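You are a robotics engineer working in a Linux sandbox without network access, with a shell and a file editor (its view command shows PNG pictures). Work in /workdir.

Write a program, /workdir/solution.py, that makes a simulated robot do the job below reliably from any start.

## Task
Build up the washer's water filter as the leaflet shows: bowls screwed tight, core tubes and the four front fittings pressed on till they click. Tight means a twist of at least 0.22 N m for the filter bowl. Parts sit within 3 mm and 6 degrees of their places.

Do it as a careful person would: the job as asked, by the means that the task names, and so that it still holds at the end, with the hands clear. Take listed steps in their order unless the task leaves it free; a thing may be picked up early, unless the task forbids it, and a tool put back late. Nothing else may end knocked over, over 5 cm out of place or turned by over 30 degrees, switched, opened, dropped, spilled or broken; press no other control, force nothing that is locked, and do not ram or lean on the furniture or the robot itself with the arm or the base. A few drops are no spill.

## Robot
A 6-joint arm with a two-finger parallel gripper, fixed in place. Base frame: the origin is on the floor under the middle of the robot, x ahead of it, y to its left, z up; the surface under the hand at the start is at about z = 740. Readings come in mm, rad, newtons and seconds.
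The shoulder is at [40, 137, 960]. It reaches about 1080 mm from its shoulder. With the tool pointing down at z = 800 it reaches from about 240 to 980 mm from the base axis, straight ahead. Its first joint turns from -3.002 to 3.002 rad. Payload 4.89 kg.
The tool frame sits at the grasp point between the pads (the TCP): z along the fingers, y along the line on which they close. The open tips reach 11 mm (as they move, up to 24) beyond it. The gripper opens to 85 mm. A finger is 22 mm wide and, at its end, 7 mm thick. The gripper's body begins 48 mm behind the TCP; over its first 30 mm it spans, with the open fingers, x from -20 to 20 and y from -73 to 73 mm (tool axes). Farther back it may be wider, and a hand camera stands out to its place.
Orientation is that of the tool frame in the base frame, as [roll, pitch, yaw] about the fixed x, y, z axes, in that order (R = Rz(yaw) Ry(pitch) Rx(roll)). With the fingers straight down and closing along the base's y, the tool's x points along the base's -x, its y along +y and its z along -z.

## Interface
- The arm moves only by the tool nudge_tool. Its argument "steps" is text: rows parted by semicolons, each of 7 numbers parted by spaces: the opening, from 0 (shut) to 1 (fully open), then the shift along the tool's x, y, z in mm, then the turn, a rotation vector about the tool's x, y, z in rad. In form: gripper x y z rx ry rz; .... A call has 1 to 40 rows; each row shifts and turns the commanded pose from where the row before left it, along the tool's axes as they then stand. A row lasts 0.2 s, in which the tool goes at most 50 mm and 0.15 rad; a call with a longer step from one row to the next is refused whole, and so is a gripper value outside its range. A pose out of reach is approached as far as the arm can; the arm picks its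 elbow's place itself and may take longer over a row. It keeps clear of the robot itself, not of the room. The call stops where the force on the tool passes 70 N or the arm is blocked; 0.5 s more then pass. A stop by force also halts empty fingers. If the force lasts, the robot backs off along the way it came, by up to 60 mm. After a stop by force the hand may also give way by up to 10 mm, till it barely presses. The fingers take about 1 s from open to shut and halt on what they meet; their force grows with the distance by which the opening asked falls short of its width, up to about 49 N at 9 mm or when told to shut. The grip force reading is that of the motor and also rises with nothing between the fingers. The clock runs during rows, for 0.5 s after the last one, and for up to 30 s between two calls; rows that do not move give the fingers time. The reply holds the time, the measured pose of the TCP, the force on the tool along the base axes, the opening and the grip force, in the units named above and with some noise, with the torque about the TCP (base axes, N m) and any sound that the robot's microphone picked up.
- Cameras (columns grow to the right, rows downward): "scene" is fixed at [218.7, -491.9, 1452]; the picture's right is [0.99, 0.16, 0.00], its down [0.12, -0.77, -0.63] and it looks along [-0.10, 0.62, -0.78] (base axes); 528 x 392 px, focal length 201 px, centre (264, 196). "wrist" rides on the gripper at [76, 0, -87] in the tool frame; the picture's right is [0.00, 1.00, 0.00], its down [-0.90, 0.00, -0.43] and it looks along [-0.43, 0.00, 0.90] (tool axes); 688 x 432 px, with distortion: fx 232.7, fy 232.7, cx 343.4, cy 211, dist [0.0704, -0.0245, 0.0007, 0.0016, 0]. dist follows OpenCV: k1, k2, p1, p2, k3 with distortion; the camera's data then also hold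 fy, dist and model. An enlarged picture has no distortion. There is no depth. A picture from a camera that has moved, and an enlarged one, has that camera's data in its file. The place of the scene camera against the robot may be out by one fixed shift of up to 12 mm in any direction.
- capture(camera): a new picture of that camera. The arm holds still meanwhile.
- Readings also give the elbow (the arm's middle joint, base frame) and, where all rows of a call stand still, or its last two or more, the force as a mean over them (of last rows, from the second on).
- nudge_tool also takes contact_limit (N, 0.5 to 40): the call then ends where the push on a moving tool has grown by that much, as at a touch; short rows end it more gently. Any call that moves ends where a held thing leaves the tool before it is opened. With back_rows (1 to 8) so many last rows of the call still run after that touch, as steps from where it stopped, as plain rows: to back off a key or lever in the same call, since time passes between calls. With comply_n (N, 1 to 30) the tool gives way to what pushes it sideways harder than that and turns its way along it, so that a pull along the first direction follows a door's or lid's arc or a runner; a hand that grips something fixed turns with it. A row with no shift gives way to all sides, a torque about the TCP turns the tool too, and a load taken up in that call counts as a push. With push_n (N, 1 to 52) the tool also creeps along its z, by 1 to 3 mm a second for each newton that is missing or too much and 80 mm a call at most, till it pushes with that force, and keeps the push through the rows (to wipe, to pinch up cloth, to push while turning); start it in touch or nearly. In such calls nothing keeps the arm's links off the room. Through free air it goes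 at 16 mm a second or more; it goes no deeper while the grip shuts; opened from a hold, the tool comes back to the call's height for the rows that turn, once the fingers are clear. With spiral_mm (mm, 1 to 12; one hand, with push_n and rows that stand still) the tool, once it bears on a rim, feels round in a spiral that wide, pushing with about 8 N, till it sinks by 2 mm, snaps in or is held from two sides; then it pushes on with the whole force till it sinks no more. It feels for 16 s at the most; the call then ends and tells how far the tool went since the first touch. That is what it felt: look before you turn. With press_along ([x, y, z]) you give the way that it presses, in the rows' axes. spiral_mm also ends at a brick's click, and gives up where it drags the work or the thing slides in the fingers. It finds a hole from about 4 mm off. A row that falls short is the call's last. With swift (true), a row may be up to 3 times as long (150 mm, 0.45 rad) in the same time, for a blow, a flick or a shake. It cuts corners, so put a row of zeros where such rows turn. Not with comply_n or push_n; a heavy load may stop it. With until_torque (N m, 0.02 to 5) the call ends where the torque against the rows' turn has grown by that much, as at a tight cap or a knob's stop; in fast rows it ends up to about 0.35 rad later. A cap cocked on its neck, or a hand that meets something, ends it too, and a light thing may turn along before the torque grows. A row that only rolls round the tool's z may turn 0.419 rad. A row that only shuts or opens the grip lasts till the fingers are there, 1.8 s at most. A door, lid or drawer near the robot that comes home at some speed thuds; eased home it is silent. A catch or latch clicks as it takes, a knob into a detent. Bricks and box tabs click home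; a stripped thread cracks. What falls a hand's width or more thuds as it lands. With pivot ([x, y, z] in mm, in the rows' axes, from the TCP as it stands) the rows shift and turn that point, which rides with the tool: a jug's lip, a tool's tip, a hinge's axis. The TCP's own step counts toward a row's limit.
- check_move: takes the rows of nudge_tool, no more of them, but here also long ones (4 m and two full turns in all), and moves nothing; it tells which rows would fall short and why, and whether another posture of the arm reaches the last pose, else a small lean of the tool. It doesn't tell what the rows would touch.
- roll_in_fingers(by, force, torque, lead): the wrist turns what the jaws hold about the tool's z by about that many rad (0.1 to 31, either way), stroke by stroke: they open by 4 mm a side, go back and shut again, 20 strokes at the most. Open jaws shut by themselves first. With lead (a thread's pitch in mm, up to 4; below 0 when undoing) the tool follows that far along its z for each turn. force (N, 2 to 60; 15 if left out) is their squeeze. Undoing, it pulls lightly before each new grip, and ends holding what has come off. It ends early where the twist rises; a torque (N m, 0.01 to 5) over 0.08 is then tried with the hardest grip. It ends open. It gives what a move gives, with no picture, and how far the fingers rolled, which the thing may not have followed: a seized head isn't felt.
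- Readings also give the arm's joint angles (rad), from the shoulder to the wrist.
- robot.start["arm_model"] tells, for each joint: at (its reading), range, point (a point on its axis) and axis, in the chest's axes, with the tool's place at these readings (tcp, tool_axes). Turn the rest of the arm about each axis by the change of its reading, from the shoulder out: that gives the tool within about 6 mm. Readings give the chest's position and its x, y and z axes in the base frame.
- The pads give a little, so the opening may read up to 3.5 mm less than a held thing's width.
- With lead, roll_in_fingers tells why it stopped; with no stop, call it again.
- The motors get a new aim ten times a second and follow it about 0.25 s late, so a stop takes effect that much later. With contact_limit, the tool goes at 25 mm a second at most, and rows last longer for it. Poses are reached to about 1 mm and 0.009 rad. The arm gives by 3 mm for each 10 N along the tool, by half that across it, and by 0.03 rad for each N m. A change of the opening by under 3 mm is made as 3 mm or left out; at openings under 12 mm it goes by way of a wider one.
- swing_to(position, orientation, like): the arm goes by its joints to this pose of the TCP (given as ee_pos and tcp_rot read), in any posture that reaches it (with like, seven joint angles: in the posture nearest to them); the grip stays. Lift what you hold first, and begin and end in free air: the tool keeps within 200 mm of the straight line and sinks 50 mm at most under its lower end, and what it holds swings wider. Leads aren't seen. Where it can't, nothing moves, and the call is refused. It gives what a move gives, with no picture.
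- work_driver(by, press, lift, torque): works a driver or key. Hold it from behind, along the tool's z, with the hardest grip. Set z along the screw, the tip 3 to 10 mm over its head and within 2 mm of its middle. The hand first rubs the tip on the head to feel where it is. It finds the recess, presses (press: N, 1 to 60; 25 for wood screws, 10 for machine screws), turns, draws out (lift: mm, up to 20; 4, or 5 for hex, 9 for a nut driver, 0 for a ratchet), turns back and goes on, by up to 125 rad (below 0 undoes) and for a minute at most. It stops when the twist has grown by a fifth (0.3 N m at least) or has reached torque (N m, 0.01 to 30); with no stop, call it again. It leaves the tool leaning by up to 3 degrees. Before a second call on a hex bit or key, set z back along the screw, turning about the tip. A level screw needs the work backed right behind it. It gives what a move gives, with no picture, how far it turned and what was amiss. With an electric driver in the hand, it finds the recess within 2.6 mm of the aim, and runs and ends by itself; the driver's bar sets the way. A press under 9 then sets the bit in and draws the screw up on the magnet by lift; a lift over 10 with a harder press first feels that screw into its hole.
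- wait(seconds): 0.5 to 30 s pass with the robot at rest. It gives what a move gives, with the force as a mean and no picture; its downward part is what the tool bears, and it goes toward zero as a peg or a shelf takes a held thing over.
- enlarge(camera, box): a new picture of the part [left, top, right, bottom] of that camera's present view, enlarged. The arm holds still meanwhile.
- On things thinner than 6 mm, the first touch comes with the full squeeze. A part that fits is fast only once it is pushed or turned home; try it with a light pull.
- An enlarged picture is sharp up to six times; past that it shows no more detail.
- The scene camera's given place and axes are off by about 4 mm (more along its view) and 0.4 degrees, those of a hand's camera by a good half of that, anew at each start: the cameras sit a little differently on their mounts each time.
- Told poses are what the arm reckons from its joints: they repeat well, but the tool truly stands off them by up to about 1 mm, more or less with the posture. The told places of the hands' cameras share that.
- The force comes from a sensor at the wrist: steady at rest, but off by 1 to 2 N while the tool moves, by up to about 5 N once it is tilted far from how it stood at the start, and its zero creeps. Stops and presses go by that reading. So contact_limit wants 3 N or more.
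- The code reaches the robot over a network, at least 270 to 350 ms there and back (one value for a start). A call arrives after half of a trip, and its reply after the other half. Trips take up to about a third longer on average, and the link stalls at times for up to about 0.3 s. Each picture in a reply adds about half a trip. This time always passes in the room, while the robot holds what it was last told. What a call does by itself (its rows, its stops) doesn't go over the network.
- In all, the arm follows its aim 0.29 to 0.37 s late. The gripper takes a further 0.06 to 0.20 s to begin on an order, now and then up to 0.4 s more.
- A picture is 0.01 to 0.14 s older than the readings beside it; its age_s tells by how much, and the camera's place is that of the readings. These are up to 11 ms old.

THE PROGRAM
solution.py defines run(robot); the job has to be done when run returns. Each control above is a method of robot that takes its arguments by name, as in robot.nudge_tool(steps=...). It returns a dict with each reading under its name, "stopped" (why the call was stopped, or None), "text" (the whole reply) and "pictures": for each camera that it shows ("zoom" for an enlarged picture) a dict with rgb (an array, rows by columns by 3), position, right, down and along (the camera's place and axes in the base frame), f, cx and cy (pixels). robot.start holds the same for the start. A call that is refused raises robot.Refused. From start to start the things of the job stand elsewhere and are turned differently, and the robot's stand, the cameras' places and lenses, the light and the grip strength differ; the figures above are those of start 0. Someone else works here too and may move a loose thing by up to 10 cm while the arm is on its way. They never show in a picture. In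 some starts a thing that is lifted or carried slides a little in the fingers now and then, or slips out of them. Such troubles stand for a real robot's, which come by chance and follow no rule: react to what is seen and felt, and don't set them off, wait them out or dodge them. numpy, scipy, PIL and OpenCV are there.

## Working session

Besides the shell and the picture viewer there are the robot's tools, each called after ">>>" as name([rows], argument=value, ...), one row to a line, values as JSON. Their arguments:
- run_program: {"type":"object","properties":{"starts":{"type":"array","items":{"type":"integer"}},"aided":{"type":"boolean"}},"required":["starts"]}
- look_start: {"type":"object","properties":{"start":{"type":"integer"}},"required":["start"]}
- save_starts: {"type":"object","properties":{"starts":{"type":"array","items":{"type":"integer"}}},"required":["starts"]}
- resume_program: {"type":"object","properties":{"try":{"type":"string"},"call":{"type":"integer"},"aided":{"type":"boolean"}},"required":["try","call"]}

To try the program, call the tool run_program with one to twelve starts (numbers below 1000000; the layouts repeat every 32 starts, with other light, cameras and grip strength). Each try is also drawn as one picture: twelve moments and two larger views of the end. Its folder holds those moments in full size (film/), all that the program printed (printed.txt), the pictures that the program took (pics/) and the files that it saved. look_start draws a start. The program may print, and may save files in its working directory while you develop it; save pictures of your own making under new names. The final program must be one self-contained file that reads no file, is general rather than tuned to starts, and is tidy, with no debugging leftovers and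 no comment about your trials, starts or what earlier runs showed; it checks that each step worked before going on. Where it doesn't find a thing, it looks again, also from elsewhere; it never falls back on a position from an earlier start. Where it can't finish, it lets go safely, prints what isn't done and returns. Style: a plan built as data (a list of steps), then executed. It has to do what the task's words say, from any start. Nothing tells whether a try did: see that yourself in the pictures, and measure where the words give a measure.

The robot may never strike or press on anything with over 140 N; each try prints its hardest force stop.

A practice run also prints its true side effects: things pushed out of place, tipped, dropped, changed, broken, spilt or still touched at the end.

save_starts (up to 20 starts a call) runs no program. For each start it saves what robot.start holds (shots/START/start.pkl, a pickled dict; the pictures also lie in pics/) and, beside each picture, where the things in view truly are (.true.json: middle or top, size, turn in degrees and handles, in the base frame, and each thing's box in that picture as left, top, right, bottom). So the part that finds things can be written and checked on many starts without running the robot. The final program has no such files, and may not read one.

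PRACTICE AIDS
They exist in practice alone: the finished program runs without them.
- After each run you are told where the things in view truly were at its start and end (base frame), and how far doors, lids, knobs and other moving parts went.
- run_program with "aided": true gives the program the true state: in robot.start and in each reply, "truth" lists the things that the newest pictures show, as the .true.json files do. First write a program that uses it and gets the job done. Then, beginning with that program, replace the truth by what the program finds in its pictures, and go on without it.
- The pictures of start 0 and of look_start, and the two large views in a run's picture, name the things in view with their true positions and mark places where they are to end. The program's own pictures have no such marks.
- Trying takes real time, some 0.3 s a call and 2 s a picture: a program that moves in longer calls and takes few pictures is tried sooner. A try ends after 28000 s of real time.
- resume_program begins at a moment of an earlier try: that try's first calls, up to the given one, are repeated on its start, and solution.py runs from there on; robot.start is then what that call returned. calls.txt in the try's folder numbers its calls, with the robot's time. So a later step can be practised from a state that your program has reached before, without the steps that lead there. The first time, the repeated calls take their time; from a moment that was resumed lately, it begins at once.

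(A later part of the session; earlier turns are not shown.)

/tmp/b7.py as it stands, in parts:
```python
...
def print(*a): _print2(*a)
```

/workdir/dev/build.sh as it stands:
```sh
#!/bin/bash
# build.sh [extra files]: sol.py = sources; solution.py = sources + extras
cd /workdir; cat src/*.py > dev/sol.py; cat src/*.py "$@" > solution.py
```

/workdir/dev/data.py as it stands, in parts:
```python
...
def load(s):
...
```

View /tmp/v2024.png

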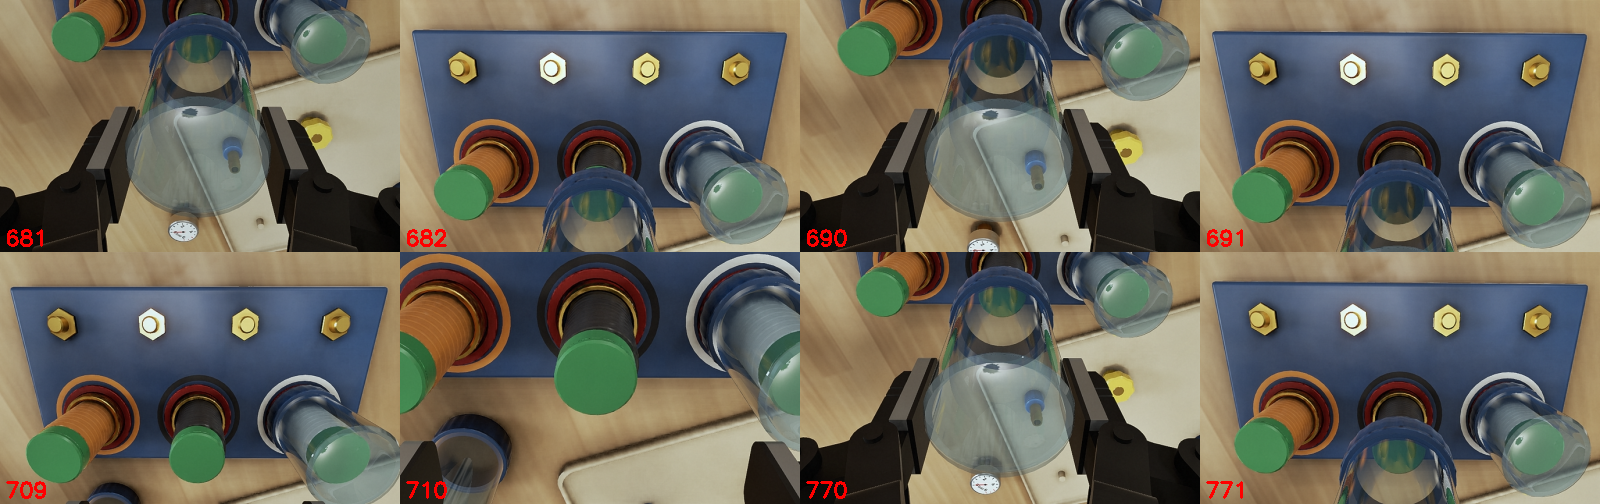

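>>> run_program(starts=[2027,2028,2029,2030,2031,2032,2033,2034,2035,2045,2046,2047])

```text
start 2027: the program ran to its end; ended at 1769 s after 852 calls; force stops 0; side effects: none; picture: runs/059_start2027/film.png
truly, at the start (base frame, mm): filter head middle [667.0, 343.0, 763.0], turned -103.0 degrees; seal ring middle [374.0, 587.0, 755.0], turned -45.0 degrees; sediment cartridge middle [651.0, 622.0, 780.0], turned -45.0 degrees; cartridge cap middle [477.0, 689.0, 752.0], turned -45.0 degrees; seal ring middle [435.0, 527.0, 755.0], turned -45.0 degrees; carbon cartridge middle [530.0, 742.0, 780.0], turned -45.0 degrees; cartridge cap middle [537.0, 629.0, 752.0], turned -45.0 degrees; seal ring middle [495.0, 467.0, 755.0], turned -45.0 degrees; resin cartridge middle [590.0, 682.0, 780.0], turned -45.0 degrees; cartridge cap middle [598.0, 569.0, 752.0], turned -45.0 degrees; core tube middle [428.0, 640.0, 784.0], turned -45.0 degrees; filter bowl middle [951.0, 301.0, 793.0], turned -45.0 degrees; core tube middle [488.0, 580.0, 784.0], turned -45.0 degrees; filter bowl middle [1011.0, 240.0, 793.0], turned -45.0 degrees; core tube middle [548.0, 520.0, 784.0], turned -45.0 degrees; filter bowl middle [1071.0, 180.0, 793.0], turned -45.0 degrees
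truly, at the end (base frame, mm): filter head middle [667.0, 343.0, 763.0], turned -103.0 degrees; seal ring middle [675.0, 254.0, 772.0], turned -114.0 degrees; sediment cartridge middle [714.0, 420.0, 805.0], turned -99.0 degrees; cartridge cap middle [675.0, 254.0, 847.0], turned -106.0 degrees; seal ring middle [694.0, 337.0, 772.0], turned -94.0 degrees; carbon cartridge middle [695.0, 337.0, 805.0], turned -106.0 degrees; cartridge cap middle [695.0, 336.0, 847.0], turned -100.0 degrees; resin cartridge middle [676.0, 253.0, 805.0], turned -97.0 degrees; cartridge cap middle [713.0, 420.0, 847.0], turned -91.0 degrees; filter bowl middle [713.0, 420.0, 822.0], turned -63.0 degrees; filter bowl middle [694.0, 337.0, 822.0], turned -66.0 degrees; filter bowl middle [676.0, 254.0, 822.0], turned -69.0 degrees; inlet hose tail middle [647.0, 450.0, 796.0], turned -58.0 degrees; outlet hose tail middle [603.0, 255.0, 796.0], turned -58.0 degrees; pressure gauge middle [633.0, 385.0, 790.0], turned -174.0 degrees; shut-off wheel middle [618.0, 319.0, 789.0], turned -64.0 degrees
filter bowl at -85 mm along the head: the filter bowl slipped from the fingers
filter bowl at -85 mm along the head: the filter bowl is not where it was
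outlet hose tail at +100 mm along the head: not home yet
the filter is built up

start 2028: the program ran to its end; ended at 1532 s after 707 calls; force stops 0; side effects: none; picture: runs/059_start2028/film.png
truly, at the start (base frame, mm): filter head middle [717.0, 176.0, 763.0], turned 4.0 degrees; seal ring middle [410.0, 410.0, 755.0], turned -45.0 degrees; sediment cartridge middle [686.0, 445.0, 780.0], turned -45.0 degrees; cartridge cap middle [513.0, 513.0, 752.0], turned -45.0 degrees; seal ring middle [470.0, 350.0, 755.0], turned -45.0 degrees; carbon cartridge middle [566.0, 566.0, 780.0], turned -45.0 degrees; cartridge cap middle [573.0, 453.0, 752.0], turned -45.0 degrees; seal ring middle [530.0, 290.0, 755.0], turned -45.0 degrees; resin cartridge middle [626.0, 506.0, 780.0], turned -45.0 degrees; cartridge cap middle [633.0, 392.0, 752.0], turned -45.0 degrees; core tube middle [463.0, 463.0, 784.0], turned -45.0 degrees; filter bowl middle [986.0, 124.0, 793.0], turned -45.0 degrees; core tube middle [523.0, 403.0, 784.0], turned -45.0 degrees; filter bowl middle [1047.0, 64.0, 793.0], turned -45.0 degrees; core tube middle [583.0, 343.0, 784.0], turned -45.0 degrees; filter bowl middle [1107.0, 4.0, 793.0], turned -45.0 degrees
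truly, at the end (base frame, mm): filter head middle [713.0, 176.0, 763.0], turned 2.0 degrees; sediment cartridge middle [627.0, 201.0, 805.0], turned 35.0 degrees; cartridge cap middle [627.0, 201.0, 847.0], turned 11.0 degrees; seal ring middle [711.0, 203.0, 772.0], turned 5.0 degrees; carbon cartridge middle [712.0, 204.0, 805.0], turned 5.0 degrees; cartridge cap middle [712.0, 204.0, 847.0], turned 17.0 degrees; seal ring middle [796.0, 206.0, 772.0], turned 0.0 degrees; resin cartridge middle [797.0, 207.0, 805.0], turned 17.0 degrees; cartridge cap middle [797.0, 207.0, 847.0], turned 23.0 degrees; filter bowl middle [627.0, 201.0, 822.0], turned 34.0 degrees; filter bowl middle [712.0, 204.0, 822.0], turned 39.0 degrees; filter bowl middle [797.0, 207.0, 822.0], turned 43.0 degrees; inlet hose tail middle [614.0, 129.0, 796.0], turned 55.0 degrees; outlet hose tail middle [814.0, 136.0, 796.0], turned 59.0 degrees; pressure gauge middle [680.0, 132.0, 790.0], turned -99.0 degrees; shut-off wheel middle [748.0, 134.0, 789.0], turned 53.0 degrees
inlet hose tail at -100 mm along the head: not home yet
the filter is built up

start 2029: the program ran to its end; ended at 1597 s after 736 calls; force stops 0; side effects: none; picture: runs/059_start2029/film.png
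truly, at the start (base frame, mm): filter head middle [739.0, 330.0, 763.0], turned -162.0 degrees; seal ring middle [410.0, 552.0, 755.0], turned -45.0 degrees; sediment cartridge middle [686.0, 587.0, 780.0], turned -45.0 degrees; cartridge cap middle [513.0, 654.0, 752.0], turned -45.0 degrees; seal ring middle [470.0, 491.0, 755.0], turned -45.0 degrees; carbon cartridge middle [566.0, 707.0, 780.0], turned -45.0 degrees; cartridge cap middle [573.0, 594.0, 752.0], turned -45.0 degrees; seal ring middle [530.0, 431.0, 755.0], turned -45.0 degrees; resin cartridge middle [626.0, 647.0, 780.0], turned -45.0 degrees; cartridge cap middle [633.0, 534.0, 752.0], turned -45.0 degrees; core tube middle [463.0, 604.0, 784.0], turned -45.0 degrees; filter bowl middle [986.0, 265.0, 793.0], turned -45.0 degrees; core tube middle [523.0, 544.0, 784.0], turned -45.0 degrees; filter bowl middle [1046.0, 205.0, 793.0], turned -45.0 degrees; core tube middle [583.0, 484.0, 784.0], turned -45.0 degrees; filter bowl middle [1107.0, 145.0, 793.0], turned -45.0 degrees
truly, at the end (base frame, mm): filter head middle [739.0, 330.0, 763.0], turned -162.0 degrees; seal ring middle [668.0, 278.0, 772.0], turned -166.0 degrees; sediment cartridge middle [829.0, 330.0, 805.0], turned -159.0 degrees; cartridge cap middle [667.0, 278.0, 847.0], turned -165.0 degrees; seal ring middle [749.0, 304.0, 772.0], turned -158.0 degrees; carbon cartridge middle [748.0, 304.0, 805.0], turned -165.0 degrees; cartridge cap middle [748.0, 304.0, 847.0], turned -159.0 degrees; seal ring middle [829.0, 330.0, 772.0], turned -160.0 degrees; resin cartridge middle [667.0, 278.0, 805.0], turned -159.0 degrees; cartridge cap middle [829.0, 330.0, 847.0], turned -153.0 degrees; filter bowl middle [829.0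, 330.0, 822.0], turned -130.0 degrees; filter bowl middle [748.0, 304.0, 822.0], turned -130.0 degrees; filter bowl middle [667.0, 278.0, 822.0], turned -131.0 degrees; inlet hose tail middle [821.0, 402.0, 796.0], turned -117.0 degrees; outlet hose tail middle [631.0, 340.0, 796.0], turned -115.0 degrees; pressure gauge middle [759.0, 382.0, 790.0], turned 167.0 degrees
the filter is built up

start 2030: the program ran to its end; ended at 1418 s after 640 calls; force stops 1, the hardest at 70 N; side effects: none; picture: runs/059_start2030/film.png
truly, at the start (base frame, mm): filter head middle [594.0, 365.0, 763.0], turned 43.0 degrees; seal ring middle [304.0, 587.0, 755.0], turned -45.0 degrees; sediment cartridge middle [580.0, 622.0, 780.0], turned -45.0 degrees; cartridge cap middle [407.0, 689.0, 752.0], turned -45.0 degrees; seal ring middle [364.0, 527.0, 755.0], turned -45.0 degrees; carbon cartridge middle [460.0, 742.0, 780.0], turned -45.0 degrees; cartridge cap middle [467.0, 629.0, 752.0], turned -45.0 degrees; seal ring middle [424.0, 467.0, 755.0], turned -45.0 degrees; resin cartridge middle [520.0, 682.0, 780.0], turned -45.0 degrees; cartridge cap middle [527.0, 569.0, 752.0], turned -45.0 degrees; core tube middle [357.0, 640.0, 784.0], turned -45.0 degrees; filter bowl middle [880.0, 301.0, 793.0], turned -45.0 degrees; core tube middle [417.0, 580.0, 784.0], turned -45.0 degrees; filter bowl middle [940.0, 240.0, 793.0], turned -45.0 degrees; core tube middle [477.0, 520.0, 784.0], turned -45.0 degrees; filter bowl middle [1001.0, 180.0, 793.0], turned -45.0 degrees
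truly, at the end (base frame, mm): filter head middle [593.0, 365.0, 763.0], turned 44.0 degrees; seal ring middle [636.0, 445.0, 772.0], turned 40.0 degrees; sediment cartridge middle [512.0, 327.0, 805.0], turned 48.0 degrees; cartridge cap middle [635.0, 444.0, 847.0], turned 35.0 degrees; seal ring middle [574.0, 385.0, 772.0], turned 45.0 degrees; carbon cartridge middle [574.0, 386.0, 805.0], turned 35.0 degrees; cartridge cap middle [574.0, 385.0, 847.0], turned 40.0 degrees; resin cartridge middle [636.0, 444.0, 805.0], turned 41.0 degrees; cartridge cap middle [512.0, 327.0, 847.0], turned 47.0 degrees; filter bowl middle [512.0, 327.0, 822.0], turned 74.0 degrees; filter bowl middle [574.0, 386.0, 822.0], turned 79.0 degrees; filter bowl middle [635.0, 444.0, 822.0], turned 82.0 degrees; inlet hose tail middle [550.0, 265.0, 796.0], turned 89.0 degrees; outlet hose tail middle [695.0, 403.0, 796.0], turned 89.0 degrees; pressure gauge middle [598.0, 311.0, 790.0], turned -100.0 degrees; shut-off wheel middle [648.0, 358.0, 789.0], turned 82.0 degrees
the filter is built up

start 2031: the program ran to its end; ended at 1606 s after 689 calls; force stops 0; side effects: none; picture: runs/059_start2031/film.png
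truly, at the start (base frame, mm): filter head middle [678.0, 332.0, 763.0], turned 54.0 degrees; seal ring middle [374.0, 516.0, 755.0], turned -45.0 degrees; sediment cartridge middle [651.0, 552.0, 780.0], turned -45.0 degrees; cartridge cap middle [477.0, 619.0, 752.0], turned -45.0 degrees; seal ring middle [435.0, 456.0, 755.0], turned -45.0 degrees; carbon cartridge middle [530.0, 672.0, 780.0], turned -45.0 degrees; cartridge cap middle [537.0, 559.0, 752.0], turned -45.0 degrees; seal ring middle [495.0, 396.0, 755.0], turned -45.0 degrees; resin cartridge middle [590.0, 612.0, 780.0], turned -45.0 degrees; cartridge cap middle [598.0, 499.0, 752.0], turned -45.0 degrees; core tube middle [428.0, 569.0, 784.0], turned -45.0 degrees; filter bowl middle [951.0, 230.0, 793.0], turned -45.0 degrees; core tube middle [488.0, 509.0, 784.0], turned -45.0 degrees; filter bowl middle [1011.0, 170.0, 793.0], turned -45.0 degrees; core tube middle [548.0, 449.0, 784.0], turned -45.0 degrees; filter bowl middle [1071.0, 110.0, 793.0], turned -45.0 degrees
truly, at the end (base frame, mm): filter head middle [677.0, 334.0, 763.0], turned 54.0 degrees; seal ring middle [704.0, 419.0, 772.0], turned 49.0 degrees; sediment cartridge middle [604.0, 281.0, 805.0], turned 57.0 degrees; cartridge cap middle [704.0, 418.0, 847.0], turned 51.0 degrees; seal ring middle [654.0, 349.0, 772.0], turned 58.0 degrees; carbon cartridge middle [654.0, 350.0, 805.0], turned 51.0 degrees; cartridge cap middle [654.0, 350.0, 847.0], turned 57.0 degrees; resin cartridge middle [704.0, 419.0, 805.0], turned 57.0 degrees; cartridge cap middle [605.0, 281.0, 847.0], turned 69.0 degrees; filter bowl middle [604.0, 281.0, 822.0], turned 68.0 degrees; filter bowl middle [654.0, 350.0, 822.0], turned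 74.0 degrees; filter bowl middle [704.0, 419.0, 822.0], turned 92.0 degrees; inlet hose tail middle [653.0, 227.0, 796.0], turned 105.0 degrees; outlet hose tail middle [770.0, 389.0, 796.0], turned 105.0 degrees; pressure gauge middle [692.0, 281.0, 790.0], turned -88.0 degrees; shut-off wheel middle [732.0, 336.0, 789.0], turned 99.0 degrees
the filter is built up

start 2032: the program ran to its end; ended at 1991 s after 883 calls; force stops 0; side effects: none; picture: runs/059_start2032/film.png
truly, at the start (base frame, mm): filter head middle [733.0, 177.0, 763.0], turned 34.0 degrees; seal ring middle [374.0, 445.0, 755.0], turned -45.0 degrees; sediment cartridge middle [651.0, 481.0, 780.0], turned -45.0 degrees; cartridge cap middle [477.0, 548.0, 752.0], turned -45.0 degrees; seal ring middle [435.0, 385.0, 755.0], turned -45.0 degrees; carbon cartridge middle [530.0, 601.0, 780.0], turned -45.0 degrees; cartridge cap middle [537.0, 488.0, 752.0], turned -45.0 degrees; seal ring middle [495.0, 325.0, 755.0], turned -45.0 degrees; resin cartridge middle [590.0, 541.0, 780.0], turned -45.0 degrees; cartridge cap middle [598.0, 428.0, 752.0], turned -45.0 degrees; core tube middle [428.0, 498.0, 784.0], turned -45.0 degrees; filter bowl middle [951.0, 159.0, 793.0], turned -45.0 degrees; core tube middle [488.0, 438.0, 784.0], turned -45.0 degrees; filter bowl middle [1011.0, 99.0, 793.0], turned -45.0 degrees; core tube middle [548.0, 378.0, 784.0], turned -45.0 degrees; filter bowl middle [1071.0, 39.0, 793.0], turned -45.0 degrees
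truly, at the end (base frame, mm): filter head middle [731.0, 177.0, 763.0], turned 34.0 degrees; seal ring middle [715.0, 199.0, 772.0], turned 39.0 degrees; sediment cartridge middle [645.0, 152.0, 805.0], turned 74.0 degrees; cartridge cap middle [785.0, 248.0, 847.0], turned 49.0 degrees; seal ring middle [785.0, 248.0, 772.0], turned 119.0 degrees; carbon cartridge middle [715.0, 200.0, 805.0], turned 37.0 degrees; cartridge cap middle [645.0, 152.0, 847.0], turned 44.0 degrees; resin cartridge middle [785.0, 248.0, 805.0], turned 43.0 degrees; cartridge cap middle [715.0, 200.0, 847.0], turned 50.0 degrees; filter bowl middle [645.0, 152.0, 822.0], turned 57.0 degrees; filter bowl middle [715.0, 200.0, 822.0], turned 74.0 degrees; filter bowl middle [785.0, 248.0, 822.0], turned 65.0 degrees; inlet hose tail middle [673.0, 85.0, 796.0], turned 91.0 degrees; outlet hose tail middle [838.0, 198.0, 796.0], turned 92.0 degrees; pressure gauge middle [727.0, 122.0, 790.0], turned 5.0 degrees; shut-off wheel middle [783.0, 161.0, 789.0], turned 86.0 degrees
seal ring at -85 mm along the head: the seal ring slipped from the fingers
core tube at +85 mm along the head: the core tube slipped from the fingers
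filter bowl at +85 mm along the head: the filter bowl is not where it was
the filter is built up

start 2033: the program ran to its end; ended at 1676 s after 776 calls; force stops 0; side effects: none; picture: runs/059_start2033/film.png
truly, at the start (base frame, mm): filter head middle [698.0, 286.0, 763.0], turned -156.0 degrees; seal ring middle [374.0, 516.0, 755.0], turned -45.0 degrees; sediment cartridge middle [651.0, 552.0, 780.0], turned -45.0 degrees; cartridge cap middle [477.0, 619.0, 752.0], turned -45.0 degrees; seal ring middle [435.0, 456.0, 755.0], turned -45.0 degrees; carbon cartridge middle [530.0, 672.0, 780.0], turned -45.0 degrees; cartridge cap middle [537.0, 559.0, 752.0], turned -45.0 degrees; seal ring middle [495.0, 396.0, 755.0], turned -45.0 degrees; resin cartridge middle [590.0, 612.0, 780.0], turned -45.0 degrees; cartridge cap middle [598.0, 499.0, 752.0], turned -45.0 degrees; core tube middle [428.0, 569.0, 784.0], turned -45.0 degrees; filter bowl middle [951.0, 230.0, 793.0], turned -45.0 degrees; core tube middle [488.0, 509.0, 784.0], turned -45.0 degrees; filter bowl middle [1011.0, 170.0, 793.0], turned -45.0 degrees; core tube middle [548.0, 449.0, 784.0], turned -45.0 degrees; filter bowl middle [1071.0, 110.0, 793.0], turned -45.0 degrees
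truly, at the end (base frame, mm): filter head middle [697.0, 285.0, 763.0], turned -158.0 degrees; seal ring middle [629.0, 228.0, 772.0], turned -147.0 degrees; sediment cartridge middle [787.0, 291.0, 805.0], turned -125.0 degrees; cartridge cap middle [629.0, 227.0, 847.0], turned -162.0 degrees; carbon cartridge middle [708.0, 258.0, 805.0], turned -161.0 degrees; cartridge cap middle [707.0, 258.0, 847.0], turned -151.0 degrees; resin cartridge middle [629.0, 228.0, 805.0], turned -155.0 degrees; cartridge cap middle [787.0, 290.0, 847.0], turned -144.0 degrees; filter bowl middle [787.0, 290.0, 822.0], turned -131.0 degrees; filter bowl middle [708.0, 259.0, 822.0], turned -127.0 degrees; filter bowl middle [629.0, 227.0, 822.0], turned -122.0 degrees; inlet hose tail middle [774.0, 362.0, 796.0], turned -108.0 degrees; outlet hose tail middle [589.0, 288.0, 796.0], turned -109.0 degrees; pressure gauge middle [713.0, 337.0, 790.0], turned -59.0 degrees; shut-off wheel middle [650.0, 312.0, 789.0], turned -119.0 degrees; filter leaflet middle [903.0, 493.0, 873.0], turned -45.0 degrees
filter bowl at +0 mm along the head: the filter bowl is not where it was
the filter is built up

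start 2034: the program ran to its end; ended at 1665 s after 750 calls; force stops 0; side effects: none; picture: runs/059_start2034/film.png
truly, at the start (base frame, mm): filter head middle [628.0, 359.0, 763.0], turned -148.0 degrees; seal ring middle [339.0, 622.0, 755.0], turned -45.0 degrees; sediment cartridge middle [615.0, 658.0, 780.0], turned -45.0 degrees; cartridge cap middle [442.0, 725.0, 752.0], turned -45.0 degrees; seal ring middle [399.0, 562.0, 755.0], turned -45.0 degrees; carbon cartridge middle [495.0, 778.0, 780.0], turned -45.0 degrees; cartridge cap middle [502.0, 665.0, 752.0], turned -45.0 degrees; seal ring middle [459.0, 502.0, 755.0], turned -45.0 degrees; resin cartridge middle [555.0, 718.0, 780.0], turned -45.0 degrees; cartridge cap middle [562.0, 605.0, 752.0], turned -45.0 degrees; core tube middle [392.0, 675.0, 784.0], turned -45.0 degrees; filter bowl middle [916.0, 336.0, 793.0], turned -45.0 degrees; core tube middle [452.0, 615.0, 784.0], turned -45.0 degrees; filter bowl middle [976.0, 276.0, 793.0], turned -45.0 degrees; core tube middle [512.0, 555.0, 784.0], turned -45.0 degrees; filter bowl middle [1036.0, 216.0, 793.0], turned -45.0 degrees
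truly, at the end (base frame, mm): filter head middle [627.0, 358.0, 763.0], turned -152.0 degrees; seal ring middle [565.0, 293.0, 772.0], turned -164.0 degrees; sediment cartridge middle [715.0, 373.0, 805.0], turned -149.0 degrees; cartridge cap middle [566.0, 293.0, 847.0], turned -150.0 degrees; seal ring middle [641.0, 334.0, 772.0], turned -155.0 degrees; carbon cartridge middle [640.0, 334.0, 805.0], turned -156.0 degrees; cartridge cap middle [640.0, 334.0, 847.0], turned -155.0 degrees; seal ring middle [715.0, 374.0, 772.0], turned -141.0 degrees; resin cartridge middle [565.0, 293.0, 805.0], turned -155.0 degrees; cartridge cap middle [715.0, 374.0, 847.0], turned -149.0 degrees; filter bowl middle [716.0, 373.0, 822.0], turned -128.0 degrees; filter bowl middle [640.0, 333.0, 822.0], turned -123.0 degrees; filter bowl middle [565.0, 293.0, 822.0], turned -126.0 degrees; inlet hose tail middle [695.0, 443.0, 796.0], turned -109.0 degrees; outlet hose tail middle [519.0, 349.0, 796.0], turned -107.0 degrees; pressure gauge middle [637.0, 412.0, 790.0], turned -63.0 degrees
cartridge cap at +85 mm along the head: the cartridge cap is not where it was
inlet hose tail at -100 mm along the head: not home yet
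the filter is built up

start 2035: the program ran to its end; ended at 1691 s after 724 calls; force stops 0; side effects: none; picture: runs/059_start2035/film.png
truly, at the start (base frame, mm): filter head middle [707.0, 215.0, 763.0], turned -120.0 degrees; seal ring middle [410.0, 481.0, 755.0], turned -45.0 degrees; sediment cartridge middle [686.0, 516.0, 780.0], turned -45.0 degrees; cartridge cap middle [513.0, 583.0, 752.0], turned -45.0 degrees; seal ring middle [470.0, 421.0, 755.0], turned -45.0 degrees; carbon cartridge middle [566.0, 636.0, 780.0], turned -45.0 degrees; cartridge cap middle [573.0, 523.0, 752.0], turned -45.0 degrees; seal ring middle [530.0, 361.0, 755.0], turned -45.0 degrees; resin cartridge middle [626.0, 576.0, 780.0], turned -45.0 degrees; cartridge cap middle [633.0, 463.0, 752.0], turned -45.0 degrees; core tube middle [463.0, 534.0, 784.0], turned -45.0 degrees; filter bowl middle [986.0, 194.0, 793.0], turned -45.0 degrees; core tube middle [523.0, 474.0, 784.0], turned -45.0 degrees; filter bowl middle [1047.0, 134.0, 793.0], turned -45.0 degrees; core tube middle [583.0, 414.0, 784.0], turned -45.0 degrees; filter bowl middle [1107.0, 74.0, 793.0], turned -45.0 degrees
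truly, at the end (base frame, mm): filter head middle [707.0, 215.0, 763.0], turned -121.0 degrees; seal ring middle [687.0, 128.0, 772.0], turned -116.0 degrees; sediment cartridge middle [774.0, 273.0, 805.0], turned -87.0 degrees; cartridge cap middle [687.0, 128.0, 847.0], turned -118.0 degrees; carbon cartridge middle [731.0, 201.0, 805.0], turned -118.0 degrees; cartridge cap middle [774.0, 273.0, 847.0], turned -112.0 degrees; resin cartridge middle [687.0, 127.0, 805.0], turned -112.0 degrees; cartridge cap middle [731.0, 201.0, 847.0], turned -106.0 degrees; filter bowl middle [774.0, 273.0, 822.0], turned -92.0 degrees; filter bowl middle [731.0, 201.0, 822.0], turned -79.0 degrees; filter bowl middle [687.0, 128.0, 822.0], turned -80.0 degrees; inlet hose tail middle [721.0, 323.0, 796.0], turned -74.0 degrees; outlet hose tail middle [618.0, 152.0, 796.0], turned -71.0 degrees; pressure gauge middle [687.0, 266.0, 790.0], turned 4.0 degrees; shut-off wheel middle [652.0, 208.0, 789.0], turned -76.0 degrees; filter leaflet middle [938.0, 457.0, 873.0], turned -45.0 degrees
inlet hose tail at -100 mm along the head: not home yet
the filter is built up

start 2045: the program ran to its end; ended at 1535 s after 706 calls; force stops 0; side effects: none; picture: runs/059_start2045/film.png
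truly, at the start (base frame, mm): filter head middle [693.0, 301.0, 763.0], turned -113.0 degrees; seal ring middle [339.0, 552.0, 755.0], turned -45.0 degrees; sediment cartridge middle [615.0, 587.0, 780.0], turned -45.0 degrees; cartridge cap middle [442.0, 654.0, 752.0], turned -45.0 degrees; seal ring middle [399.0, 491.0, 755.0], turned -45.0 degrees; carbon cartridge middle [495.0, 707.0, 780.0], turned -45.0 degrees; cartridge cap middle [502.0, 594.0, 752.0], turned -45.0 degrees; seal ring middle [459.0, 431.0, 755.0], turned -45.0 degrees; resin cartridge middle [555.0, 647.0, 780.0], turned -45.0 degrees; cartridge cap middle [562.0, 534.0, 752.0], turned -45.0 degrees; core tube middle [392.0, 604.0, 784.0], turned -45.0 degrees; filter bowl middle [916.0, 265.0, 793.0], turned -45.0 degrees; core tube middle [452.0, 544.0, 784.0], turned -45.0 degrees; filter bowl middle [976.0, 205.0, 793.0], turned -45.0 degrees; core tube middle [513.0, 484.0, 784.0], turned -45.0 degrees; filter bowl middle [1036.0, 145.0, 793.0], turned -45.0 degrees
truly, at the end (base frame, mm): filter head middle [692.0, 301.0, 763.0], turned -113.0 degrees; seal ring middle [684.0, 212.0, 772.0], turned -123.0 degrees; sediment cartridge middle [752.0, 368.0, 805.0], turned -110.0 degrees; cartridge cap middle [685.0, 212.0, 847.0], turned -116.0 degrees; carbon cartridge middle [718.0, 290.0, 805.0], turned -117.0 degrees; cartridge cap middle [718.0, 290.0, 847.0], turned -110.0 degrees; resin cartridge middle [685.0, 212.0, 805.0], turned -110.0 degrees; cartridge cap middle [751.0, 368.0, 847.0], turned -104.0 degrees; filter bowl middle [752.0, 368.0, 822.0], turned -87.0 degrees; filter bowl middle [718.0, 290.0, 822.0], turned -85.0 degrees; filter bowl middle [685.0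, 212.0, 822.0], turned -71.0 degrees; inlet hose tail middle [692.0, 410.0, 796.0], turned -69.0 degrees; outlet hose tail middle [614.0, 226.0, 796.0], turned -62.0 degrees; pressure gauge middle [666.0, 349.0, 790.0], turned -139.0 degrees; shut-off wheel middle [640.0, 287.0, 789.0], turned -74.0 degrees; filter leaflet middle [867.0, 528.0, 873.0], turned -45.0 degrees
inlet hose tail at -100 mm along the head: not home yet
the filter is built up

start 2046: the program ran to its end; ended at 1708 s after 765 calls; force stops 0; side effects: none; picture: runs/059_start2046/film.png
truly, at the start (base frame, mm): filter head middle [764.0, 243.0, 763.0], turned -130.0 degrees; seal ring middle [410.0, 481.0, 755.0], turned -45.0 degrees; sediment cartridge middle [686.0, 516.0, 780.0], turned -45.0 degrees; cartridge cap middle [512.0, 584.0, 752.0], turned -45.0 degrees; seal ring middle [470.0, 421.0, 755.0], turned -45.0 degrees; carbon cartridge middle [565.0, 637.0, 780.0], turned -45.0 degrees; cartridge cap middle [573.0, 523.0, 752.0], turned -45.0 degrees; seal ring middle [530.0, 361.0, 755.0], turned -45.0 degrees; resin cartridge middle [626.0, 577.0, 780.0], turned -45.0 degrees; cartridge cap middle [633.0, 463.0, 752.0], turned -45.0 degrees; core tube middle [463.0, 534.0, 784.0], turned -45.0 degrees; filter bowl middle [986.0, 195.0, 793.0], turned -45.0 degrees; core tube middle [523.0, 474.0, 784.0], turned -45.0 degrees; filter bowl middle [1046.0, 135.0, 793.0], turned -45.0 degrees; core tube middle [583.0, 414.0, 784.0], turned -45.0 degrees; filter bowl middle [1107.0, 75.0, 793.0], turned -45.0 degrees
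truly, at the end (base frame, mm): filter head middle [763.0, 243.0, 763.0], turned -130.0 degrees; seal ring middle [730.0, 159.0, 772.0], turned -127.0 degrees; sediment cartridge middle [839.0, 291.0, 805.0], turned -97.0 degrees; cartridge cap middle [730.0, 160.0, 847.0], turned -126.0 degrees; carbon cartridge middle [785.0, 225.0, 805.0], turned -125.0 degrees; cartridge cap middle [839.0, 290.0, 847.0], turned -121.0 degrees; resin cartridge middle [730.0, 160.0, 805.0], turned -120.0 degrees; cartridge cap middle [785.0, 225.0, 847.0], turned -115.0 degrees; filter bowl middle [839.0, 290.0, 822.0], turned -99.0 degrees; filter bowl middle [785.0, 225.0, 822.0], turned -93.0 degrees; filter bowl middle [730.0, 160.0, 822.0], turned -82.0 degrees; inlet hose tail middle [794.0, 347.0, 796.0], turned -80.0 degrees; outlet hose tail middle [666.0, 194.0, 796.0], turned -81.0 degrees; pressure gauge middle [752.0, 297.0, 790.0], turned -144.0 degrees; shut-off wheel middle [708.0, 244.0, 789.0], turned -84.0 degrees; filter leaflet middle [938.0, 458.0, 873.0], turned -45.0 degrees
pressure gauge at -34 mm along the head: the pressure gauge is not where it was
the filter is built up

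start 2047: the program ran to its end; ended at 1543 s after 676 calls; force stops 0; side effects: none; picture: runs/059_start2047/film.png
truly, at the start (base frame, mm): filter head middle [633.0, 366.0, 763.0], turned 170.0 degrees; seal ring middle [304.0, 587.0, 755.0], turned -45.0 degrees; sediment cartridge middle [580.0, 622.0, 780.0], turned -45.0 degrees; cartridge cap middle [406.0, 690.0, 752.0], turned -45.0 degrees; seal ring middle [364.0, 527.0, 755.0], turned -45.0 degrees; carbon cartridge middle [459.0, 743.0, 780.0], turned -45.0 degrees; cartridge cap middle [466.0, 630.0, 752.0], turned -45.0 degrees; seal ring middle [424.0, 467.0, 755.0], turned -45.0 degrees; resin cartridge middle [519.0, 683.0, 780.0], turned -45.0 degrees; cartridge cap middle [527.0, 569.0, 752.0], turned -45.0 degrees; core tube middle [357.0, 640.0, 784.0], turned -45.0 degrees; filter bowl middle [880.0, 301.0, 793.0], turned -45.0 degrees; core tube middle [417.0, 580.0, 784.0], turned -45.0 degrees; filter bowl middle [940.0, 241.0, 793.0], turned -45.0 degrees; core tube middle [477.0, 520.0, 784.0], turned -45.0 degrees; filter bowl middle [1000.0, 181.0, 793.0], turned -45.0 degrees
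truly, at the end (base frame, mm): filter head middle [625.0, 361.0, 763.0], turned 169.0 degrees; seal ring middle [537.0, 349.0, 772.0], turned 165.0 degrees; sediment cartridge middle [703.0, 317.0, 805.0], turned 172.0 degrees; cartridge cap middle [536.0, 349.0, 847.0], turned 160.0 degrees; carbon cartridge middle [619.0, 333.0, 805.0], turned 167.0 degrees; cartridge cap middle [619.0, 333.0, 847.0], turned 166.0 degrees; seal ring middle [703.0, 318.0, 772.0], turned 175.0 degrees; resin cartridge middle [537.0, 350.0, 805.0], turned 166.0 degrees; cartridge cap middle [703.0, 317.0, 847.0], turned 173.0 degrees; filter bowl middle [703.0, 317.0, 822.0], turned -162.0 degrees; filter bowl middle [620.0, 333.0, 822.0], turned -165.0 degrees; filter bowl middle [536.0, 349.0, 822.0], turned -155.0 degrees; inlet hose tail middle [731.0, 384.0, 796.0], turned -145.0 degrees; outlet hose tail middle [535.0, 422.0, 796.0], turned -149.0 degrees; pressure gauge middle [666.0, 396.0, 790.0], turned -165.0 degrees; shut-off wheel middle [600.0, 409.0, 789.0], turned -152.0 degrees
outlet hose tail at +100 mm along the head: not home yet
the filter is built up
```

```bash
cd /workdir; cat > /tmp/t_end2.py <<'E'
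import numpy as np
D={
2027:((667,343,-103),dict(c=[(714,420),(695,337),(676,253)],k=[(713,420),(695,336),(675,254)],b=[(713,420),(694,337),(676,254)],r=[None,(694,337),(675,254)],f=[(647,450),(633,385),(618,319),(603,255)])),
2028:((713,176,2),dict(c=[(627,201),(712,204),(797,207)],k=[(627,201),(712,204),(797,207)],b=[(627,201),(712,204),(797,207)],r=[None,(711,203),(796,206)],f=[(614,129),(680,132),(748,134),(814,136)])),
2029:((739,330,-162),dict(c=[(829,330),(748,304),(667,278)],k=[(829,330),(748,304),(667,278)],b=[(829,330),(748,304),(667,278)],r=[(829,330),(749,304),(668,278)],f=[(821,402),(759,382),None,(631,340)])),
2030:((593,365,44),dict(c=[(512,327),(574,386),(636,444)],k=[(512,327),(574,385),(635,444)],b=[(512,327),(574,386),(635,444)],r=[None,(574,385),(636,445)],f=[(550,265),(598,311),(648,358),(695,403)])),
2031:((677,334,54),dict(c=[(604,281),(654,350),(704,419)],k=[(605,281),(654,350),(704,418)],b=[(604,281),(654,350),(704,419)],r=[None,(654,349),(704,419)],f=[(653,227),(692,281),(732,336),(770,389)])),
2032:((731,177,34),dict(c=[(645,152),(715,200),(785,248)],k=[(645,152),(715,200),(785,248)],b=[(645,152),(715,200),(785,248)],r=[None,(715,199),(785,248)],f=[(673,85),(727,122),(783,161),(838,198)])),
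2033:((697,285,-158),dict(c=[(787,291),(708,258),(629,228)],k=[(787,290),(707,258),(629,227)],b=[(787,290),(708,259),(629,227)],r=[None,None,(629,228)],f=[(774,362),(713,337),(650,312),(589,288)])),
2034:((627,358,-152),dict(c=[(715,373),(640,334),(565,293)],k=[(715,374),(640,334),(566,293)],b=[(716,373),(640,333),(565,293)],r=[(715,374),(641,334),(565,293)],f=[(695,443),(637,412),None,(519,349)])),
2035:((707,215,-121),dict(c=[(774,273),(731,201),(687,127)],k=[(774,273),(731,201),(687,128)],b=[(774,273),(731,201),(687,128)],r=[None,None,(687,128)],f=[(721,323),(687,266),(652,208),(618,152)])),
2045:((692,301,-113),dict(c=[(752,368),(718,290),(685,212)],k=[(751,368),(718,290),(685,212)],b=[(752,368),(718,290),(685,212)],r=[None,None,(684,212)],f=[(692,410),(666,349),(640,287),(614,226)])),
2046:((763,243,-130),dict(c=[(839,291),(785,225),(730,160)],k=[(839,290),(785,225),(730,160)],b=[(839,290),(785,225),(730,160)],r=[None,None,(730,159)],f=[(794,347),(752,297),(708,244),(666,194)])),
2047:((625,361,169),dict(c=[(703,317),(619,333),(537,350)],k=[(703,317),(619,333),(536,349)],b=[(703,317),(620,333),(536,349)],r=[(703,318),None,(537,349)],f=[(731,384),(666,396),(600,409),(535,422)]))}
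N=[(-85,28),(0,28),(85,28)]; P=[(-100,-43),(-33.8,-43),(33.8,-43),(100,-43)]
for s,((x,y,a),G) in D.items():
    a=np.radians(a); R=np.array([[np.cos(a),-np.sin(a)],[np.sin(a),np.cos(a)]])
    print(s,{k:round(max(np.linalg.norm(R@q+(x,y)-p) for p,q in zip(v,P if k=='f' else N) if p),1).item() for k,v in G.items()})
import cv2
ims=[]
for s in D:
    im=cv2.imread(f'/workdir/runs/059_start{s}/film.png')[600:,640:]; im=cv2.resize(im,(480,300),interpolation=cv2.INTER_AREA); cv2.putText(im,str(s),(5,290),0,.8,(0,0,255),2); ims.append(im)
cv2.imwrite('/tmp/v059.png',np.vstack([np.hstack(ims[i:i+3]) for i in range(0,12,3)]))
E
python /tmp/t_end2.py; awk 'NF>4' runs/059_start2030/calls.txt | head; cat runs/059_start2030/printed.txt; cmp solution.py runs/059_start2030/solution.py && echo same
```

```text
2027 {'c': 1.2, 'k': 1.0, 'b': 0.8, 'r': 0.4, 'f': 0.9}
2028 {'c': 0.1, 'k': 0.1, 'b': 0.1, 'r': 1.4, 'f': 0.8}
2029 {'c': 0.9, 'k': 0.9, 'b': 0.9, 'r': 1.5, 'f': 1.3}
2030 {'c': 1.3, 'k': 1.0, 'b': 1.0, 'r': 1.5, 'f': 1.0}
2031 {'c': 0.8, 'k': 1.3, 'b': 0.8, 'r': 1.5, 'f': 0.8}
2032 {'c': 0.9, 'k': 0.9, 'b': 0.9, 'r': 1.3, 'f': 1.0}
2033 {'c': 1.2, 'k': 1.1, 'b': 1.1, 'r': 0.9, 'f': 1.0}
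2034 {'c': 0.7, 'k': 1.0, 'b': 0.8, 'r': 1.1, 'f': 0.5}
2035 {'c': 0.9, 'k': 0.9, 'b': 0.9, 'r': 0.4, 'f': 0.9}
2045 {'c': 1.1, 'k': 0.5, 'b': 1.1, 'r': 0.6, 'f': 0.8}
2046 {'c': 0.9, 'k': 0.6, 'b': 0.6, 'r': 0.9, 'f': 0.8}
2047 {'c': 0.8, 'k': 0.8, 'b': 0.8, 'r': 1.1, 'f': 0.9}
the filter is built up
same
```

View /tmp/v059.png

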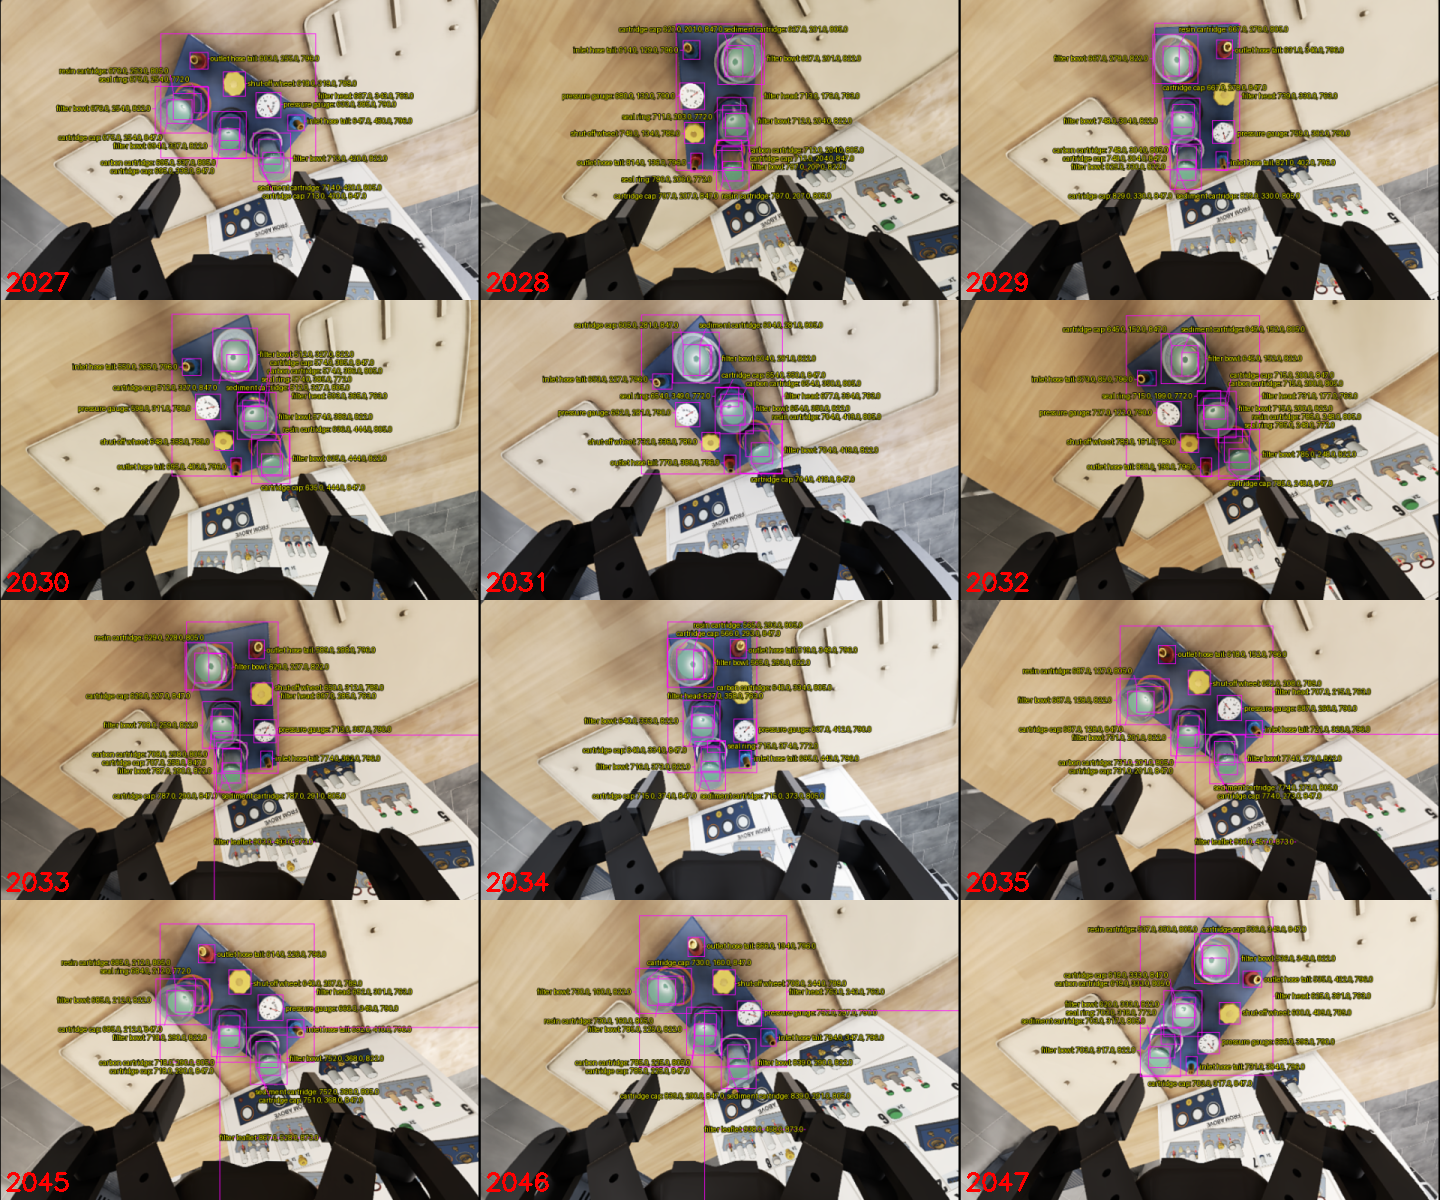

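```bash
cd /workdir; dev/build.sh dev/h_log.py
```

```text
(no output)
```

>>> resume_program(try="059_start2030", call=0)

```text
refused: call: 1 to 640 in that try
```

```bash
cd /workdir; dev/build.sh; cmp solution.py /tmp/final_059.py && echo "plain restored"; d=$(ls -d runs/*_start2030 | tail -1); echo $d; [ -f $d/log.txt ] && grep -n -B7 -A4 -E "70 N|force on the tool passed|backed|gave way" $d/log.txt | cut -c1-260 | head -40
```

```text
plain restored
runs/059_start2030
```

>>> save_starts(starts=[2030])

```text
shots/2030: start.pkl, pics/000_scene.true.json, pics/000_wrist.true.json
```

```bash
cd /workdir; python - <<'E'
import pickle,numpy as np
S=pickle.load(open('shots/2030/start.pkl','rb')); w=S['pictures']['wrist']
L=lambda v:np.array(v).tolist()
st={k:L(S[k]) for k in('ee_pos','tcp_rot','opening','ft_force')}; pic={k:L(w[k]) for k in('f','cx','cy','position','right','down','along')}
open('/tmp/p.py','w').write(f'''
_S0={st!r}; _S0['pictures']={{'wrist':dict({pic!r},rgb=np.zeros({w['rgb'].shape}))}}
class _Skip:
    def __init__(s,r): s.r=r; s.start=_S0; s.Refused=r.Refused; s.first=True
    def __getattr__(s,k):
        if s.first: s.first=False; return lambda **kw:s.r.start
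        return getattr(s.r,k)
_run3=run
def run(robot): _run3(_Skip(robot))
''')
E
dev/build.sh dev/h_log.py /tmp/p.py; python -m py_compile solution.py && echo ok
```

```text
ok
```

>>> resume_program(try="059_start2030", call=1)

```text
start 2030: the program ran to its end; ended at 1440 s after 652 calls; force stops 0; side effects: none; picture: runs/061_start2030/film.png
truly, at the start (base frame, mm): filter head middle [594.0, 365.0, 763.0], turned 43.0 degrees; seal ring middle [304.0, 587.0, 755.0], turned -45.0 degrees; sediment cartridge middle [580.0, 622.0, 780.0], turned -45.0 degrees; cartridge cap middle [407.0, 689.0, 752.0], turned -45.0 degrees; seal ring middle [364.0, 527.0, 755.0], turned -45.0 degrees; carbon cartridge middle [460.0, 742.0, 780.0], turned -45.0 degrees; cartridge cap middle [467.0, 629.0, 752.0], turned -45.0 degrees; seal ring middle [424.0, 467.0, 755.0], turned -45.0 degrees; resin cartridge middle [520.0, 682.0, 780.0], turned -45.0 degrees; cartridge cap middle [527.0, 569.0, 752.0], turned -45.0 degrees; core tube middle [357.0, 640.0, 784.0], turned -45.0 degrees; filter bowl middle [880.0, 301.0, 793.0], turned -45.0 degrees; core tube middle [417.0, 580.0, 784.0], turned -45.0 degrees; filter bowl middle [940.0, 240.0, 793.0], turned -45.0 degrees; core tube middle [477.0, 520.0, 784.0], turned -45.0 degrees; filter bowl middle [1001.0, 180.0, 793.0], turned -45.0 degrees
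truly, at the end (base frame, mm): filter head middle [593.0, 366.0, 763.0], turned 43.0 degrees; seal ring middle [635.0, 444.0, 772.0], turned 38.0 degrees; sediment cartridge middle [511.0, 328.0, 805.0], turned 46.0 degrees; cartridge cap middle [635.0, 444.0, 847.0], turned 33.0 degrees; seal ring middle [573.0, 386.0, 772.0], turned 47.0 degrees; carbon cartridge middle [573.0, 387.0, 805.0], turned 35.0 degrees; cartridge cap middle [574.0, 386.0, 847.0], turned 40.0 degrees; resin cartridge middle [636.0, 444.0, 805.0], turned 39.0 degrees; cartridge cap middle [512.0, 328.0, 847.0], turned 46.0 degrees; filter bowl middle [511.0, 329.0, 822.0], turned 72.0 degrees; filter bowl middle [574.0, 386.0, 822.0], turned 78.0 degrees; filter bowl middle [636.0, 444.0, 822.0], turned 80.0 degrees; inlet hose tail middle [549.0, 266.0, 796.0], turned 88.0 degrees; outlet hose tail middle [695.0, 403.0, 796.0], turned 88.0 degrees; pressure gauge middle [597.0, 311.0, 790.0], turned -101.0 degrees; shut-off wheel middle [647.0, 358.0, 789.0], turned 81.0 degrees
#653 the filter is built up
```

```bash
cd /workdir; dev/build.sh; cmp solution.py /tmp/final_059.py && echo "plain restored"; d=$(ls -d runs/*_start2030 | tail -1); echo $d; grep -E "^#[0-9]+ [0-9]+s" $d/log.txt | grep -i "stopped" | grep -v -E "TOUCH|torque" | cut -c1-330; python - "$d" <<'E'
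import re,sys,numpy as np
R=[(np.linalg.norm(eval(m[1])),l[:150].strip()) for l in open(sys.argv[1]+'/log.txt') if (m:=re.search(r' F (\[.*?\])',l))]
for f,l in sorted(R)[-6:]: print(round(f),l)
E
```

```text
plain restored
runs/061_start2030
22 #615 1370s press<fasten<advance [547.9, 266.2, 801.1] F [-2.3, -2.7, 21.6] o 22.8 heard: snap
24 #552 1260s press<fasten<advance [596.8, 311.3, 812.1] F [-3.4, 0.1, 24.1] o 40.4
25 #198 349s press<fasten<advance [572.9, 386.4, 837.9] F [-0.6, -2.8, 25.2] o 14.8
26 #236 409s press<fasten<advance [635.1, 444.0, 837.7] F [-2.8, -0.6, 25.4] o 14.8 heard: snap
27 #199 351s press<fasten<advance [572.9, 385.5, 837.3] F [-0.6, -2.0, 27.4] o 14.8 heard: snap
27 #553 1262s press<fasten<advance [596.2, 311.1, 811.0] F [-5.4, -2.8, 26.8] o 40.4 heard: snap
```

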